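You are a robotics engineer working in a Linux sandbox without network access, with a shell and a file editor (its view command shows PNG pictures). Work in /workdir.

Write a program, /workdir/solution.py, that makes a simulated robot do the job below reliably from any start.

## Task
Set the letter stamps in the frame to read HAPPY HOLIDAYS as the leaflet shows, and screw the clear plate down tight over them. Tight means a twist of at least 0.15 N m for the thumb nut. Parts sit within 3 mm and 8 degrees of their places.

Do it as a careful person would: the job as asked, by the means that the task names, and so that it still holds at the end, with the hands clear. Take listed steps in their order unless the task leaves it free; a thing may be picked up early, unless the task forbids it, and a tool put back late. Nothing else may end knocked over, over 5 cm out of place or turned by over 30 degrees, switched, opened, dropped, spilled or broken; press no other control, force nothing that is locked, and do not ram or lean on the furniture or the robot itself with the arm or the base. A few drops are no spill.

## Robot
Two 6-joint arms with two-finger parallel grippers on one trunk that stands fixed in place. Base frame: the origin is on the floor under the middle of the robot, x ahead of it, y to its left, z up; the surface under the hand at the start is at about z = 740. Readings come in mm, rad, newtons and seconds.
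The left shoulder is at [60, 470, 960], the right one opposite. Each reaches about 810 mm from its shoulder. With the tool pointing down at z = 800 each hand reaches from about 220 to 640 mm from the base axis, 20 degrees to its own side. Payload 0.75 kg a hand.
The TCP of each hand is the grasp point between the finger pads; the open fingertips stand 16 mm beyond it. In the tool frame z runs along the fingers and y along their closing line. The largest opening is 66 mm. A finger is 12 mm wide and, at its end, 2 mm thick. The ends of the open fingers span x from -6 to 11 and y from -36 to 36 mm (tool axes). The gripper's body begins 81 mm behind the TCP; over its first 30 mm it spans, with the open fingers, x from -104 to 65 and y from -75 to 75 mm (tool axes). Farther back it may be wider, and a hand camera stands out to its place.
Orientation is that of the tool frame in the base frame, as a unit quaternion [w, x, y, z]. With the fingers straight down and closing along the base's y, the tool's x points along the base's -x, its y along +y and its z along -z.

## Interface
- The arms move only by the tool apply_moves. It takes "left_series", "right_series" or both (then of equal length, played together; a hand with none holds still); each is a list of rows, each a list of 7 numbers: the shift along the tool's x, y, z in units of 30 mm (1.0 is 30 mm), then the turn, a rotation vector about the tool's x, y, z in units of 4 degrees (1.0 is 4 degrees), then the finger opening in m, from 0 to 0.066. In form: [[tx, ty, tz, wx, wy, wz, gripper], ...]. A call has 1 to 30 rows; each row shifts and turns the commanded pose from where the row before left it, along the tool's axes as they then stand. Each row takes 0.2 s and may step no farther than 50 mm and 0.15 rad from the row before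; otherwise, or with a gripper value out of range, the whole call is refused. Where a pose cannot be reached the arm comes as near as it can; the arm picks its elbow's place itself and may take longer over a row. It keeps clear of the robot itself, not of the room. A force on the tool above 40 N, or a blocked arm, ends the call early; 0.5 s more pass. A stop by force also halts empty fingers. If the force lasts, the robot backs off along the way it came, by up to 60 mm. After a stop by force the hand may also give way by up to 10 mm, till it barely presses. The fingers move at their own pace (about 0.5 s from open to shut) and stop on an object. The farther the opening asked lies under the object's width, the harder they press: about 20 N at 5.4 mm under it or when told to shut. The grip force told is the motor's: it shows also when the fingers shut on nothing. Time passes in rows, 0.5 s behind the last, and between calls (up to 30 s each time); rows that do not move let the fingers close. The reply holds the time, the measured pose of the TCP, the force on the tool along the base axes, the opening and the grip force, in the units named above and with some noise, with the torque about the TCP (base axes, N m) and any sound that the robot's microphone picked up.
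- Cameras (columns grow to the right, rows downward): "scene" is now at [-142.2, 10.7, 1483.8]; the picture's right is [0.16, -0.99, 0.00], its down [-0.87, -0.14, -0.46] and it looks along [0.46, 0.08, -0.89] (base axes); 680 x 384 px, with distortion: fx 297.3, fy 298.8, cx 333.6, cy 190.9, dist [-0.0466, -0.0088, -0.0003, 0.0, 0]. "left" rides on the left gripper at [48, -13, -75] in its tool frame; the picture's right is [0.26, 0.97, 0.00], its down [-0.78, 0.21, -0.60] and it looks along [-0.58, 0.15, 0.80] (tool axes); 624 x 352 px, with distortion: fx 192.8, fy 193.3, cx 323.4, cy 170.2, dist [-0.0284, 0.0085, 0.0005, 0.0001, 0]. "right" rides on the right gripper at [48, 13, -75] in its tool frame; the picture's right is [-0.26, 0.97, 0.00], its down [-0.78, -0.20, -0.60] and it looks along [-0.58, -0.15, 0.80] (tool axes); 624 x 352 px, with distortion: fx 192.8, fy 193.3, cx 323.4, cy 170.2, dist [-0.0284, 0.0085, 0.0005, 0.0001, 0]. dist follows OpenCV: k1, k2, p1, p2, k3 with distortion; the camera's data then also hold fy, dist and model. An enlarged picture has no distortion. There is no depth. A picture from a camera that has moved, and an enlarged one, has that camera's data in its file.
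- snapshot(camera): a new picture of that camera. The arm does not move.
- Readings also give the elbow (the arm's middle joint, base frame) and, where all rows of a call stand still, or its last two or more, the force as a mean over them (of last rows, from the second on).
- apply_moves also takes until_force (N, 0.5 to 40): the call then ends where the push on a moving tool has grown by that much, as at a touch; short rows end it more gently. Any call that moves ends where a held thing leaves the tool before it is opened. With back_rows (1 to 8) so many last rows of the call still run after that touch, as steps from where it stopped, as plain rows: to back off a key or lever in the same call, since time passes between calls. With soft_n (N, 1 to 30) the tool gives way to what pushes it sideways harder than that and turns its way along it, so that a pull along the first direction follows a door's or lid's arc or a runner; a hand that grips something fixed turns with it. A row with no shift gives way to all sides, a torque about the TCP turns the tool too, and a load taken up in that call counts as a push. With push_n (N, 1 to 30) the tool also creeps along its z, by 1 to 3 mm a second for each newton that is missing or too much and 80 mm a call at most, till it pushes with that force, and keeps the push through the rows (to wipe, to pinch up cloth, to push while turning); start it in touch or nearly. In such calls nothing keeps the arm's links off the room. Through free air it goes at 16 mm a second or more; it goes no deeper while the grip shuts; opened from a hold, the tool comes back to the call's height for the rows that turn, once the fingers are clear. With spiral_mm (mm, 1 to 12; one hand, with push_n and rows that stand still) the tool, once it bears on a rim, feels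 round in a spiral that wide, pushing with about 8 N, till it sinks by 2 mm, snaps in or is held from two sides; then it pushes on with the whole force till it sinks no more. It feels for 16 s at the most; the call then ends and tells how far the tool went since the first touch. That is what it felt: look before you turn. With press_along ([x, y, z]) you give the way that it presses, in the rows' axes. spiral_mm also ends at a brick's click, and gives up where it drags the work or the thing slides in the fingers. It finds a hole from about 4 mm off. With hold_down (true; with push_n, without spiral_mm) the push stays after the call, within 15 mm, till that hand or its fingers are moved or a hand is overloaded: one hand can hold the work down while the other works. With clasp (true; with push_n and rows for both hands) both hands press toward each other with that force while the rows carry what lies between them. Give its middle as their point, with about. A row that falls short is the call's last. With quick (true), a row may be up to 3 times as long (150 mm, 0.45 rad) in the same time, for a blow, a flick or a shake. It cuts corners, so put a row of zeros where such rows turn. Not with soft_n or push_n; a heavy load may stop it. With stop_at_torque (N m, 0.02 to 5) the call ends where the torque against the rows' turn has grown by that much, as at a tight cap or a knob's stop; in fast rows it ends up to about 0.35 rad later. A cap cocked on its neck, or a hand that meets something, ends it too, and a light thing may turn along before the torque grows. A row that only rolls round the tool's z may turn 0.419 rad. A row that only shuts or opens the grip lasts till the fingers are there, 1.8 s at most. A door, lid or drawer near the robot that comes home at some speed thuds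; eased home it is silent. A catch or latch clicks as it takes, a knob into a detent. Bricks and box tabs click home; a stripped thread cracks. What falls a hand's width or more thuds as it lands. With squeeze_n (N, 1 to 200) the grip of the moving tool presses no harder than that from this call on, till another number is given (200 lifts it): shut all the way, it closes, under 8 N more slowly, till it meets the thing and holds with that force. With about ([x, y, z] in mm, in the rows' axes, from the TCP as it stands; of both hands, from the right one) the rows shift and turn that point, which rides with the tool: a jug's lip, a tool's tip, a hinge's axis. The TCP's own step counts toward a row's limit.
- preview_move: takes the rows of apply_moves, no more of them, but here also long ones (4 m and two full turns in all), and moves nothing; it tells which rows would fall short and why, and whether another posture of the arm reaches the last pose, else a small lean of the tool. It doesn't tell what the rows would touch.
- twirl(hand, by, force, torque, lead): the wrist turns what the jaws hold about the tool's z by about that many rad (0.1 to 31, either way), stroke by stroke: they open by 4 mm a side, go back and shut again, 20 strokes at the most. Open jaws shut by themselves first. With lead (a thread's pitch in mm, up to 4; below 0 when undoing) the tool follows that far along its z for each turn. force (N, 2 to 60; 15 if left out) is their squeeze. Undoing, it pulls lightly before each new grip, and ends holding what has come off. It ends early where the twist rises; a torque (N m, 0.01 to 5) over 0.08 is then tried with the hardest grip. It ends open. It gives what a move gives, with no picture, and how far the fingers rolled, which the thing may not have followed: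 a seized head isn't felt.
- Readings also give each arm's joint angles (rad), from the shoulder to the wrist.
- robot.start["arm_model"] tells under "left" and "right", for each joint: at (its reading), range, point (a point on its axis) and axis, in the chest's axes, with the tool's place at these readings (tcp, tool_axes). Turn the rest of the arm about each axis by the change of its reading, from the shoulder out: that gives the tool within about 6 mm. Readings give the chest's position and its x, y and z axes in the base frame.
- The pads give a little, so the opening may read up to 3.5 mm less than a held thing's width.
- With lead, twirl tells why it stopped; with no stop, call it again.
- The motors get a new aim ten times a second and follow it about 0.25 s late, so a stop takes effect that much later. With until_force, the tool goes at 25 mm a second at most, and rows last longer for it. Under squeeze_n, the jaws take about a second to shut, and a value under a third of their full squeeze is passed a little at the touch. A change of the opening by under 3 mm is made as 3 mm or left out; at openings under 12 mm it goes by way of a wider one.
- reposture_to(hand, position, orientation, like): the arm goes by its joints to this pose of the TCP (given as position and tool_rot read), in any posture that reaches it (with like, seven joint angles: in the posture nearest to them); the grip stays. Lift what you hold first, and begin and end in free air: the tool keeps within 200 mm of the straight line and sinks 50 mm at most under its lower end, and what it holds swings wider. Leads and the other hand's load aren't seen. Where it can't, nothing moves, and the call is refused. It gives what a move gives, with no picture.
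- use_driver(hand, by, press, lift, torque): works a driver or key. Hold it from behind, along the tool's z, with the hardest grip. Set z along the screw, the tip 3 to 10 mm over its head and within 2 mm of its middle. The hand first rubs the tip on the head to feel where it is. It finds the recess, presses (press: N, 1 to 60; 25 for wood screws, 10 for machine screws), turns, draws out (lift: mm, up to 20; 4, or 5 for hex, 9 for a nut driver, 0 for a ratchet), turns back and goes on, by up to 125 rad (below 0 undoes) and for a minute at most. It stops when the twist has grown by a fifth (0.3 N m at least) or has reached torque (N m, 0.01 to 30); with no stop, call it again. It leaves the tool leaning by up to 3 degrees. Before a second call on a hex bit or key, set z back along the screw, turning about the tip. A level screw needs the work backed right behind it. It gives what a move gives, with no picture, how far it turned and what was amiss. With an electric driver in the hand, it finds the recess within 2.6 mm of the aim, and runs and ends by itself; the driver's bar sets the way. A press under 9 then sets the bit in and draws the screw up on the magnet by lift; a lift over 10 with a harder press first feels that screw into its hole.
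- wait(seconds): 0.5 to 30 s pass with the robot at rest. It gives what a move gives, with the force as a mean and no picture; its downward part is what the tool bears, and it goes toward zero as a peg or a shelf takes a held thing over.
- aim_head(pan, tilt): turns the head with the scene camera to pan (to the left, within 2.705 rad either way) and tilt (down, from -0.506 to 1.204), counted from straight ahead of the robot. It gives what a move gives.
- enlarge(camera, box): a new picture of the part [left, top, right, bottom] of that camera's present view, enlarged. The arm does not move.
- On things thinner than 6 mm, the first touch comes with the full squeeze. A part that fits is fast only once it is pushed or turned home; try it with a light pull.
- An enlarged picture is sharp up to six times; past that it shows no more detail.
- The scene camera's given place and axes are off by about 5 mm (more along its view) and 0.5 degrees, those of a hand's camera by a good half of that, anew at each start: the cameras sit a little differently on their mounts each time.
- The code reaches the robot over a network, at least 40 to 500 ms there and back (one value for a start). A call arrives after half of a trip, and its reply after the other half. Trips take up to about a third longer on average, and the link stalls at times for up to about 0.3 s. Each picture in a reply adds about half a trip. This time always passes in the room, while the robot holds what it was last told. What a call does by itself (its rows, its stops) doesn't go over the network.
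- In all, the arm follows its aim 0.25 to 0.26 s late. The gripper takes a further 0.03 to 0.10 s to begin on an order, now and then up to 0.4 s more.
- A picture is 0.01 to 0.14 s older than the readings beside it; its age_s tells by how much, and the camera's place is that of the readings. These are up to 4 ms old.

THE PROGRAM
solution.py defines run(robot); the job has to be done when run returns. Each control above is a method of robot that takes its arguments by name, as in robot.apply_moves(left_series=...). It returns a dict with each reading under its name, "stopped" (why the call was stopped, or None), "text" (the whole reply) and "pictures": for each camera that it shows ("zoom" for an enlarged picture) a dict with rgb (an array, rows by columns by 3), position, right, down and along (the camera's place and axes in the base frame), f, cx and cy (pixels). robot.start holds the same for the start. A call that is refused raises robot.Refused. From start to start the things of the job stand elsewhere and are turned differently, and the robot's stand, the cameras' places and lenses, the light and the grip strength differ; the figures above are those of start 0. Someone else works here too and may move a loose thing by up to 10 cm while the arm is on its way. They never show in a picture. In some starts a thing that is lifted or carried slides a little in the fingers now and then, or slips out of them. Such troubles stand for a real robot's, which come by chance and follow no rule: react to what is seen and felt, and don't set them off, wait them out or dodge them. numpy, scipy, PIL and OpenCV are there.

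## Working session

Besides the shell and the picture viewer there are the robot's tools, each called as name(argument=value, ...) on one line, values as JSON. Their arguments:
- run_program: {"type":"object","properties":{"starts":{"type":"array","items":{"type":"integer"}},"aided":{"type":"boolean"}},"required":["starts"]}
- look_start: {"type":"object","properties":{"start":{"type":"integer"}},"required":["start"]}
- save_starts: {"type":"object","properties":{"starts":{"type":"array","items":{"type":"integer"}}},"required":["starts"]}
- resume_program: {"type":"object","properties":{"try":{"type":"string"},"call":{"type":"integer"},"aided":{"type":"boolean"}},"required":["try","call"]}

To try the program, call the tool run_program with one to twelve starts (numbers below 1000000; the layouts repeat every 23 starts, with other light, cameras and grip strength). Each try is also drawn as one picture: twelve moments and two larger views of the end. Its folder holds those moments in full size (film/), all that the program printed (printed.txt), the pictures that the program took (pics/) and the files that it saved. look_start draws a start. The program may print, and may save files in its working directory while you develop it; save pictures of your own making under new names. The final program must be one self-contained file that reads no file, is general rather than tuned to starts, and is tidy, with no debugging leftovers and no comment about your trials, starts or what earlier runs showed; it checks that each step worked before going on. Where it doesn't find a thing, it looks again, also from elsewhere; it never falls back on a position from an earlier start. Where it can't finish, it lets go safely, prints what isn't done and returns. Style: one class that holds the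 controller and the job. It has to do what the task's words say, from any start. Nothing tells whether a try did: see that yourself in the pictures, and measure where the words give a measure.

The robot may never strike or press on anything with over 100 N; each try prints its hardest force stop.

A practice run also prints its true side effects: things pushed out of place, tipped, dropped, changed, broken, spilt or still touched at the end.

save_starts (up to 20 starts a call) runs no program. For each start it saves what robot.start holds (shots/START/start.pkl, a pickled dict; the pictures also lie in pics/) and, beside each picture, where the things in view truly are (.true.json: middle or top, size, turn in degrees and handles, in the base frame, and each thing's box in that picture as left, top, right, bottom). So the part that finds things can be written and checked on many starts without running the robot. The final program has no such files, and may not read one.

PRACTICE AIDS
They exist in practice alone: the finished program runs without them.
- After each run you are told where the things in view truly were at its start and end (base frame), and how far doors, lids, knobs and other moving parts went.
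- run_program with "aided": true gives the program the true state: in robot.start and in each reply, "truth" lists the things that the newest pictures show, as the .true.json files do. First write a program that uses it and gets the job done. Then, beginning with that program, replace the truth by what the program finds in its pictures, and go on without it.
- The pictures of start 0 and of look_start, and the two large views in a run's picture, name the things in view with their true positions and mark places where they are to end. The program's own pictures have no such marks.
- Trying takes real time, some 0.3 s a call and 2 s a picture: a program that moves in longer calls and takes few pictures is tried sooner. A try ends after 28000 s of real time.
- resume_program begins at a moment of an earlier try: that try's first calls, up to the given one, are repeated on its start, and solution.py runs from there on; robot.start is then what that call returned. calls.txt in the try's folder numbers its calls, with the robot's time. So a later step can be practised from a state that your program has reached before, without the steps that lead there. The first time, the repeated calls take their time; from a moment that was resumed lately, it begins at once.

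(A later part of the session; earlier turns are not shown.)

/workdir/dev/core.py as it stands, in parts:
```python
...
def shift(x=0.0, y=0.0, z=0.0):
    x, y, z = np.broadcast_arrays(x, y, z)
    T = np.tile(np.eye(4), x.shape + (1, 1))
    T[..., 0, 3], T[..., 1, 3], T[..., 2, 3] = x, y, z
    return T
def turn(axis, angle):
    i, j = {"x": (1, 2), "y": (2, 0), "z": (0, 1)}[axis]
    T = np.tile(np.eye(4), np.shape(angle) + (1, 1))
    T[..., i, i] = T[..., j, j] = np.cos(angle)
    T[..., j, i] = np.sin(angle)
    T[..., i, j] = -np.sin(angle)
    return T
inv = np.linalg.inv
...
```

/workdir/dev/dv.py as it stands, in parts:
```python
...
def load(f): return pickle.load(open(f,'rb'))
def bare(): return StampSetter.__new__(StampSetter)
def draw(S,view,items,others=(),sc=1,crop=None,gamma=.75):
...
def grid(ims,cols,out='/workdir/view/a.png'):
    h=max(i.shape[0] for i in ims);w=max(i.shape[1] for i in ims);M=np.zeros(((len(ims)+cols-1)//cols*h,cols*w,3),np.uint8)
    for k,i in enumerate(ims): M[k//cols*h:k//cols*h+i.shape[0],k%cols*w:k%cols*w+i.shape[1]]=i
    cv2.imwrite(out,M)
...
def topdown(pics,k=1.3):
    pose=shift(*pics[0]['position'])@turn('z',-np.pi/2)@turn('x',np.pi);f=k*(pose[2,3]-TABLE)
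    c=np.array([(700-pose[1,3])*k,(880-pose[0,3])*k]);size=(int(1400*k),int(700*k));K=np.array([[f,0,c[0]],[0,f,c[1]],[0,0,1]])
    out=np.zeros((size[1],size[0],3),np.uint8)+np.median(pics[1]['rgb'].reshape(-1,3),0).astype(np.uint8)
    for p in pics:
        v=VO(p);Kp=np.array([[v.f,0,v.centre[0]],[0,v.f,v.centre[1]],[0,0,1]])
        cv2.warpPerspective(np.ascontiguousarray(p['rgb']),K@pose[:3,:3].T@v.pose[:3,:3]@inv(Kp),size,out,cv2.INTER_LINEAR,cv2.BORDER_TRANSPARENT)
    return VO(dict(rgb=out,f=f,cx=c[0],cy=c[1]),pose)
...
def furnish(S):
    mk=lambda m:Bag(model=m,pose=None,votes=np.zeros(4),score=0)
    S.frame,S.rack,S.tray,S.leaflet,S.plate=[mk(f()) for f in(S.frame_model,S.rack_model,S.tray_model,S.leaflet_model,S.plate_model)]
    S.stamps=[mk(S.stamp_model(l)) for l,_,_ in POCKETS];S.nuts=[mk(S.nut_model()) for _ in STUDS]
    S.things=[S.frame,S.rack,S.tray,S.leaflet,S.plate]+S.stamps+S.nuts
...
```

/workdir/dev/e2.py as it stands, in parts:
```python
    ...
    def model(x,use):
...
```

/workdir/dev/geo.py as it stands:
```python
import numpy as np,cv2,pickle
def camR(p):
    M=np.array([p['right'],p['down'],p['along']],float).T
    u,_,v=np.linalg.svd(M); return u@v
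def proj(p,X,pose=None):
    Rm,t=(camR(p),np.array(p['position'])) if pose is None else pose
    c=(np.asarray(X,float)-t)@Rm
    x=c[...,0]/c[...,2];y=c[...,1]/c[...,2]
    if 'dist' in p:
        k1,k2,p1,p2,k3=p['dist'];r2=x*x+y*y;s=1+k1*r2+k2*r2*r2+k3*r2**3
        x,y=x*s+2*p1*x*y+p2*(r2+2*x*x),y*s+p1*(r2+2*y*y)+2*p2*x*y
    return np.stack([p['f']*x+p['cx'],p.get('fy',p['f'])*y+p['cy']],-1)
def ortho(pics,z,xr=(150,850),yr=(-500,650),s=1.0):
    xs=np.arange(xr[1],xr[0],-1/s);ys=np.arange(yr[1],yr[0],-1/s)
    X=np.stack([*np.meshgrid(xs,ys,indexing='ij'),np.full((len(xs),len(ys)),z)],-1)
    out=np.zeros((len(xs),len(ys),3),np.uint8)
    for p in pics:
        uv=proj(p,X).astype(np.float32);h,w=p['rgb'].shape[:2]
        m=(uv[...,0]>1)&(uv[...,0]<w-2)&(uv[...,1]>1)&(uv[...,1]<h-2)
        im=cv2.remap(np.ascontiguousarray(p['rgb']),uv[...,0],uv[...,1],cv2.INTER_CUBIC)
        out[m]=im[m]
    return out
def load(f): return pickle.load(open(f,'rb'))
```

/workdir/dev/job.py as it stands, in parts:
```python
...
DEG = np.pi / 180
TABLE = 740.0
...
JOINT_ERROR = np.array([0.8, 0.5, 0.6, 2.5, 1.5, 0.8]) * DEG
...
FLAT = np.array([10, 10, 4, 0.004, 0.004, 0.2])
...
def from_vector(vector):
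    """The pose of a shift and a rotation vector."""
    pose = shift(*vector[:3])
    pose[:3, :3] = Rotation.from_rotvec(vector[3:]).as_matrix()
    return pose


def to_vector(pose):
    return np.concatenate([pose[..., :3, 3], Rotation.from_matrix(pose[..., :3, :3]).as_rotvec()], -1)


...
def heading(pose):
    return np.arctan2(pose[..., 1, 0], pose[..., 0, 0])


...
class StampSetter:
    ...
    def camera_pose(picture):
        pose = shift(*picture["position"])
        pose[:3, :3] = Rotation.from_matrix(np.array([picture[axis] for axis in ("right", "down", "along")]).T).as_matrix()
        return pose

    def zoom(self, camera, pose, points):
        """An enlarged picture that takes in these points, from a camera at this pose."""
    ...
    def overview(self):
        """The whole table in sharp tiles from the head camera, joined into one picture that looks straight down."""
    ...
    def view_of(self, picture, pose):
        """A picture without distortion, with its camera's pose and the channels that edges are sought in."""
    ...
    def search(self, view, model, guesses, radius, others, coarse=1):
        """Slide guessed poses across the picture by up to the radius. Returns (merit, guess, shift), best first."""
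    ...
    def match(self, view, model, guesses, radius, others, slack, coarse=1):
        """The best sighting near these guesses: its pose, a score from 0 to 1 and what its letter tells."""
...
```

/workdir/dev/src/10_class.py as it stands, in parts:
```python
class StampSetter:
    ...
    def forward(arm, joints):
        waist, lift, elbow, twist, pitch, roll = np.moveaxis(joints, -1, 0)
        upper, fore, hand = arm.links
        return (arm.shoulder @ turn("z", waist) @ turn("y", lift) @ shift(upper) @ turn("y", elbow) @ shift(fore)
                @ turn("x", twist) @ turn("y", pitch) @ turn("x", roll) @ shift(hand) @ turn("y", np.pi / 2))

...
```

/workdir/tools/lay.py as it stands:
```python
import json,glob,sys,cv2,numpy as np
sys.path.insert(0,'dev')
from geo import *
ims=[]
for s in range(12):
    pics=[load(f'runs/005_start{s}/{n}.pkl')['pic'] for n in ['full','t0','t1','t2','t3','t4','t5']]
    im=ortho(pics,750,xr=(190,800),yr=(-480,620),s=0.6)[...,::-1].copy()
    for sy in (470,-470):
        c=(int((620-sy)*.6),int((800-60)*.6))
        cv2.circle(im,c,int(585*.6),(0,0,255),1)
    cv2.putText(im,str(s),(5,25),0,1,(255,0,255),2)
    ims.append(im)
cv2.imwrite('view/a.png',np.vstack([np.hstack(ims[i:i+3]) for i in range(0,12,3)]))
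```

```bash
cd /workdir/dev && cat > c4.py <<'E'
from dv import *
import core
S=bare();looks,arms=load('c2.pkl');D=load('e1.pkl')
def lever(a,q):
    p=lambda q:(S.forward(a,q)@[-10,0,-110,1])[2]
    return np.array([(p(q+np.eye(6)[j]*1e-4)-p(q))/1e-4 for j in range(6)])
def solve(looks,T0,use,show=0):
    I=np.array([l[0] for l in looks]);Q=np.array([l[1] for l in looks]);TT=np.array([l[2] for l in looks]);LV=np.array([lever(arms[i],q) for i,q,_ in looks])
    def unpack(x):
        sk=np.array([shift(z=15)@from_vector(np.r_[t*3*('t' in use),v*.005])@shift(z=-15) for v,t in zip(x[12:18].reshape(2,3),x[28:34].reshape(2,3))])
        return x[:12].reshape(2,6)*JOINT_ERROR,sk,shift(*x[18:21]*[15*('F' in use),15*('F' in use),.5])@T0@turn('z',x[21]*DEG)
    def misses(x):
        o,sk,F=unpack(x);q=Q+o[I]-('s' in use)*LV*x[22:28]*[0,3e-5,3e-5,1e-4,1e-4,0]-('b' in use)*np.tanh(LV/8)*x[34:40]*.005*[0,0,0,1,1,0]
        T=np.array([S.forward(arms[i],qq) for i,qq in zip(I,q)])
        t=TT.copy()
        if 'k' in use:
            c=np.array([arms[i].mount[:3,3] for i in I]);t[:,:3,3]=c+(t[:,:3,3]-c)*(1+.01*x[40:42][I])[:,None]
        e=to_vector(inv(F)@T@sk[I]@t)
        return np.r_[(e/np.repeat([.8,.003],3)).ravel(),x]
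    r=least_squares(misses,np.zeros(42),loss='soft_l1');o,sk,F=unpack(r.x);e=r.fun[:-42].reshape(-1,6)*np.repeat([.8,.003/DEG],3);x=r.x
    print(use.ljust(5),'cost %.0f'%r.cost,'F',F[:3,3]-T0[:3,3],(o/DEG).ravel().round(1),'rms',e.std(0),*(['t',x[28:34]*3] if 't' in use else []),*(['sag',x[23:27]] if 's' in use else []),*(['b',x[37:39]] if 'b' in use else []),*(['k',x[40:]] if 'k' in use else []))
    if show: print(np.c_[Q,e])
T0=shift(494,119,756.5)@turn('z',-109*DEG)
print('run14')
for u in('F','Ft','t','Ftb','Ftk','Fts'): solve(looks,T0,u)
for s in D:
    print(s);L=[(int(o['h']=='right'),o['q'],inv(o['tool'])@o['cam']@o['rel']) for o in D[s] if o['sup']>.5]
    for u in('Ft','t','Ftb','Ftk','Fts'): solve(L,D[s][0]['T0'],u)
E
time python3 c4.py
```

```text
run14
F     cost 36 F [ 9.6  -1.09  0.69] [ 0.3  0.1 -0.1 -1.1 -2.8 -0.7 -2.2  0.2 -0.2  4.6 -0.4  1.1] rms [0.77 1.07 0.73 0.13 0.22 0.09]
Ft    cost 20 F [ 8.53 -1.56  0.42] [ 0.2  0.  -0.1 -1.1 -2.7 -0.9 -2.1 -0.  -0.2  4.5 -0.3  1.1] rms [0.24 0.3  0.56 0.06 0.17 0.07] t [ 2.58 -0.85  0.92  1.72 -1.22  1.25]
t     cost 57 F [0. 0. 3.] [-0.1 -0.9  1.1 -1.1 -2.8 -1.2 -1.5 -0.5  0.3  4.6 -0.2  1.5] rms [0.89 1.54 1.16 0.16 0.16 0.1 ] t [ 2.81 -1.17 -1.3   3.41  0.01 -0.24]
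Ftb   cost 20 F [ 8.47 -1.53  0.41] [ 0.2  0.  -0.1 -1.1 -2.7 -0.9 -2.1 -0.  -0.2  4.5 -0.3  1.1] rms [0.24 0.29 0.55 0.06 0.17 0.07] t [ 2.58 -0.85  0.95  1.68 -1.2   1.24] b [ 0.03 -0.02]
Ftk   cost 20 F [ 8.54 -1.63  0.38] [ 0.2  0.  -0.1 -1.1 -2.7 -0.9 -2.1 -0.1 -0.1  4.5 -0.3  1.1] rms [0.23 0.29 0.54 0.06 0.17 0.07] t [ 2.8  -0.88  0.15  2.09 -1.2   0.7 ] k [0.28 0.32]
Fts   cost 19 F [ 8.49 -1.52  0.29] [ 0.2  0.1 -0.  -1.1 -2.7 -0.9 -2.1  0.1 -0.1  4.5 -0.3  1.1] rms [0.24 0.27 0.53 0.06 0.18 0.06] t [ 2.56 -0.81  1.15  1.53 -1.14  1.22] sag [-0.12 -0.1   0.2   0.02]
4
Ft    cost 75 F [0.87 1.19 0.46] [ 0.9 -0.2  0.2 -1.9 -0.   1.2 -0.8 -0.2  0.4  2.2 -0.7 -2.6] rms [0.48 0.52 0.39 0.27 0.52 0.13] t [-1.36 -0.75  1.12 -2.71 -1.68  2.68]
t     cost 77 F [0.   0.   0.42] [ 0.7 -0.2  0.2 -1.9 -0.   1.2 -0.8 -0.4  0.6  2.2 -0.7 -2.6] rms [0.47 0.54 0.45 0.27 0.52 0.13] t [-1.45 -0.86  1.14 -2.13 -1.26  2.88]
Ftb   cost 74 F [0.69 1.12 0.47] [ 0.8 -0.2  0.2 -2.   0.   1.2 -0.8 -0.2  0.4  2.2 -0.7 -2.6] rms [0.47 0.51 0.4  0.28 0.52 0.14] t [-1.29 -0.72  1.02 -2.8  -1.63  2.49] b [ 0.1  -0.14]
Ftk   cost 74 F [1.27 1.29 0.35] [ 0.9 -0.2  0.2 -1.9 -0.   1.3 -0.8 -0.2  0.4  2.2 -0.7 -2.6] rms [0.45 0.51 0.4  0.27 0.52 0.13] t [-1.15 -0.78  0.85 -2.42 -1.83  2.28] k [0.16 0.24]
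Fts   cost 74 F [0.23 1.13 0.54] [ 0.8 -0.2 -0.1 -2.  -0.   1.2 -0.8 -0.3  0.1  2.2 -0.7 -2.6] rms [0.46 0.48 0.41 0.28 0.52 0.13] t [-1.34 -0.91  1.08 -2.75 -1.62  2.61] sag [-0.05  0.83  0.19 -0.42]
7
Ft    cost 125 F [-0.59  3.37  0.68] [-0.7  0.4 -0.1  3.6  0.1 -2.7  0.8 -0.   0.  -1.2 -0.9  2.4] rms [5.12 0.57 0.65 0.23 0.19 0.17] t [-3.44  2.    5.18  0.64 -1.82 -1.37]
t     cost 131 F [0.   0.   0.68] [-0.9  0.6 -0.5  3.6  0.1 -2.7  0.5 -0.3  0.4 -1.2 -1.   2.3] rms [5.27 0.69 0.61 0.22 0.2  0.18] t [-4.3   2.    5.59  1.13 -1.59 -1.21]
Ftb   cost 124 F [-1.17  3.26  0.52] [-0.7  0.4 -0.   3.6  0.1 -2.8  0.8 -0.1  0.1 -1.2 -0.9  2.4] rms [5.03 0.55 0.65 0.23 0.2  0.17] t [-3.46  1.93  4.99  0.64 -1.67 -1.41] b [ 0.25 -0.19]
Ftk   cost 123 F [-0.11  4.21  0.48] [-0.6  0.4 -0.1  3.6  0.1 -2.7  0.8 -0.  -0.  -1.2 -0.9  2.4] rms [5.13 0.51 0.63 0.23 0.19 0.17] t [-3.36  2.18  5.41  1.17 -1.89 -2.  ] k [-0.04  0.47]
Fts   cost 123 F [-0.5   3.28  0.38] [-0.7  0.7 -0.1  3.6  0.1 -2.7  0.8  0.2 -0.  -1.2 -0.9  2.4] rms [5.06 0.57 0.57 0.23 0.2  0.17] t [-3.71  1.96  4.81  0.6  -1.75 -1.38] sag [-0.26  0.01  0.41 -0.11]
9
Ft    cost 83 F [ 7.17 -1.65  0.54] [ 0.1 -0.2  0.1 -1.1 -2.7 -0.7 -1.9 -0.  -0.2  4.5 -0.3  1.4] rms [1.09 0.46 0.7  0.37 0.39 0.11] t [3.7  2.99 3.2  1.24 1.14 0.06]
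t     cost 123 F [0.   0.   3.44] [-0.2 -1.2  1.4 -1.2 -2.9 -1.  -1.4 -0.6  0.5  4.6 -0.3  1.7] rms [1.35 1.13 0.89 0.36 0.41 0.12] t [ 4.93  1.81  2.29  1.94  3.11 -0.54]
Ftb   cost 82 F [ 7.11 -1.64  0.72] [ 0.1 -0.2  0.1 -1.1 -2.7 -0.7 -1.9 -0.  -0.2  4.5 -0.3  1.4] rms [1.09 0.44 0.73 0.37 0.38 0.11] t [ 3.73  3.02  2.93  1.3   1.22 -0.05] b [-0.02 -0.18]
Ftk   cost 79 F [ 8.31 -1.58  0.2 ] [ 0.2 -0.  -0.1 -1.1 -2.7 -0.7 -1.9 -0.2 -0.1  4.5 -0.3  1.3] rms [0.99 0.39 0.67 0.37 0.39 0.1 ] t [ 4.42  3.06  2.57  2.15  0.64 -0.24] k [0.49 0.74]
Fts   cost 82 F [ 7.09 -1.62  0.45] [ 0.1 -0.  -0.1 -1.1 -2.7 -0.7 -1.9  0.1 -0.4  4.5 -0.3  1.4] rms [1.08 0.44 0.66 0.38 0.39 0.1 ] t [3.69 3.02 3.45 1.16 1.21 0.05] sag [-0.16  0.42  0.23 -0.21]
real	0m30.215s
user	0m54.121s
sys	0m0.071s
```

```bash
cd /workdir/dev && cat >> dv.py <<'E'
def rv(f):
    d=load(f);rgb,pose,fo,c=d[:4]
    return bare().view_of(dict(rgb=rgb,f=fo,cx=c[0],cy=c[1]),pose),*d[4:]
def pic(f):
    p=json.load(open(f+'.json'));p['rgb']=cv2.imread(f+'.png')[...,::-1].copy();return p
E
cat > s2.py <<'E'
from dv import *
S=bare();furnish(S);R='/workdir/runs/014_start9/pics/'
names=sorted(glob.glob(R+'*zoom.json'))
for tiles in (names[2:10],names[-8:]):
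    P=[pic(n[:-5]) for n in tiles];v=topdown(P[::-1]) if 0 else None
    S.arms=[];S.head=S.camera_pose(P[0]);S.head_error=np.eye(4);it=iter(P);S.zoom=lambda *a:next(it);v=S.overview()
    th=S.rack;guesses=shift(480,0,TABLE)@turn('z',np.arange(0,th.model.period,3*DEG))@th.model.rests[0]
    r=S.search(v,th.model,guesses,420,[],2)
    for m,g,mv in r[:6]: print('%.2f'%m,g[:3,3]+mv,heading(g)/DEG)
    s=S.match(v,th.model,guesses,420,[],FLAT,2);print(s.score,s.pose[:3,3])
    s=S.match(v,th.model,shift(70,380)@guesses[28:33],30,[],FLAT,2);print(s.score,s.pose[:3,3],S.search(v,th.model,shift(70,380)@guesses[28:33],30,[],2)[0][0])
grid([draw(S,v,[(th.model,s.pose)],sc=2,crop=700)],1)
E
python3 s2.py; cd ..; python3 tools/lay.py; ls -t view | head -3
```

```text
0.79 [544. 384. 765.] 90.00000000000001
0.75 [544. 384. 765.] 93.0
0.73 [544. 384. 765.] 87.0
0.67 [540. 384. 765.] 96.0
0.64 [544. 384. 765.] 84.0
0.59 [552. 380. 765.] 81.00000000000001
0.4760519281418542 [517.83 371.89 798.32]
0.8299571722425465 [549.42 385.73 762.11] 0.8306177
0.79 [548. 384. 765.] 90.00000000000001
0.76 [544. 384. 765.] 93.0
0.73 [544. 384. 765.] 87.0
0.66 [540. 384. 765.] 96.0
0.65 [544. 384. 765.] 84.0
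0.59 [552. 376. 765.] 81.00000000000001
0.5137568919973041 [522.75 372.81 795.79]
0.8338528995739096 [549.12 385.51 762.53] 0.82709175
a.png
s1.png
s3.png
```

View /workdir/view/a.png

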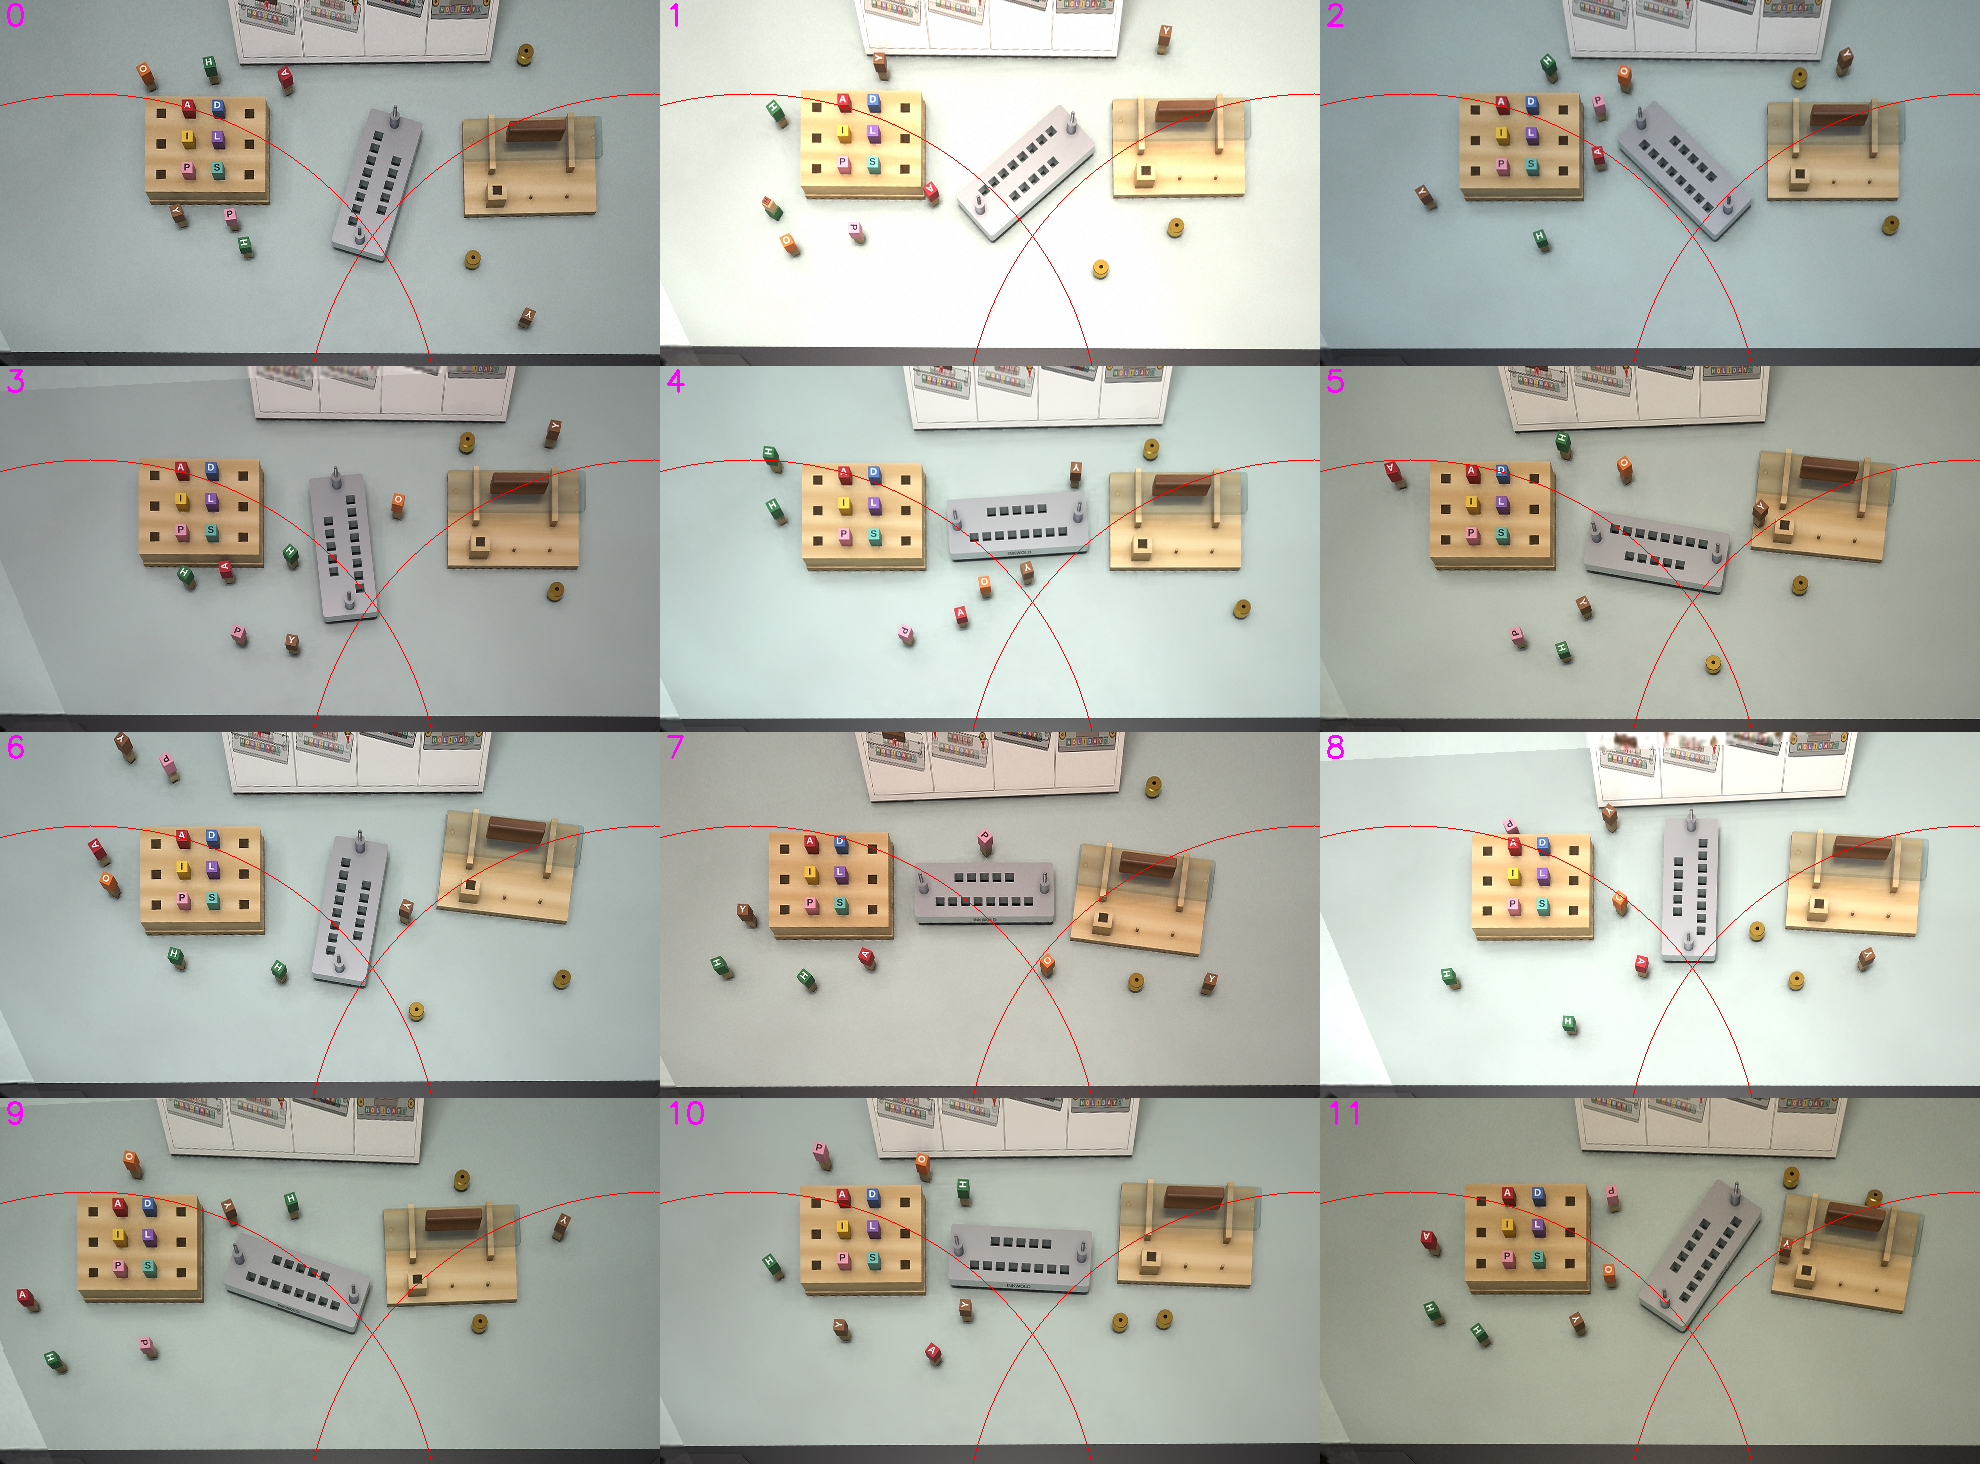

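```bash
cd /workdir; cat tools/lay.py; cat dev/s1.py
```

```text
import json,glob,sys,cv2,numpy as np
sys.path.insert(0,'dev')
from geo import *
ims=[]
for s in range(12):
    pics=[load(f'runs/005_start{s}/{n}.pkl')['pic'] for n in ['full','t0','t1','t2','t3','t4','t5']]
    im=ortho(pics,750,xr=(190,800),yr=(-480,620),s=0.6)[...,::-1].copy()
    for sy in (470,-470):
        c=(int((620-sy)*.6),int((800-60)*.6))
        cv2.circle(im,c,int(585*.6),(0,0,255),1)
    cv2.putText(im,str(s),(5,25),0,1,(255,0,255),2)
    ims.append(im)
cv2.imwrite('view/a.png',np.vstack([np.hstack(ims[i:i+3]) for i in range(0,12,3)]))
from dv import *
ims=[];res={}
for s in map(int,sys.argv[1:]):
    S=bare();furnish(S);t0=time.time()
    v=topdown([load(f'/workdir/runs/005_start{s}/t{i}.pkl')['pic'] for i in range(6)])
    for th in(S.frame,S.rack,S.tray): S.find_fixture(v,th,(480,0),420,np.arange(0,th.model.period,3*DEG))
    S.find_fixture(v,S.leaflet,(700,50),200,np.arange(-120,-60,2)*DEG);t1=time.time()
    for th in [S.plate]+sorted(S.stamps,key=lambda t:t.model.name[-1] in'YI')+S.nuts: S.find_part(v,th)
    tr=truth(s);F=[t for t in tr if 'frame' in t['name']][0];d=np.array(F['centre'][:2])-S.frame.pose[:2,3];out=[]
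    for th in S.stamps:
        l=th.model.name[-1]
        if th.pose is None: out.append(f'{l} MISSING {th.score:.2f}');continue
        c=apply(th.pose,[0,0,-8])[0];t=min((t for t in tr if t['name'].startswith(COL[l])),key=lambda t:norm(np.array(t['centre'][:2])-c[:2]))
        e=norm(c[:2]+d-t['centre'][:2]);dy=wrap(heading(th.pose)/DEG-t['yaw'],180 if l in'HIOS' else 360)
        out.append(f"{l}{th.score*100:.0f}/{e:.0f}"+(f"[{dy:.0f}d]" if abs(dy)>4 else'')+('' if th.pose[2,2]>.9 else'(flip)'))
    print(s,f'{t1-t0:.0f}+{time.time()-t1:.0f}s',d.round(),round(wrap(heading(S.frame.pose)/DEG-F['yaw'],360)),[t.model.name for t in S.things[:4] if t.pose is None],' '.join(out),'pl/n',[round(t.score,2) for t in[S.plate]+S.nuts])
    im=draw(S,v,[(t.model,t.pose) for t in S.things if t.pose is not None],gamma=1)[60:800,100:1600];ims.append(cv2.resize(im,None,fx=.62,fy=.62,interpolation=cv2.INTER_AREA))
    pickle.dump([t.pose for t in S.things],open(f'/workdir/dev/lay{s}.pkl','wb'))
grid(ims[:4],2,f'/workdir/view/s{sys.argv[1]}.png')
```

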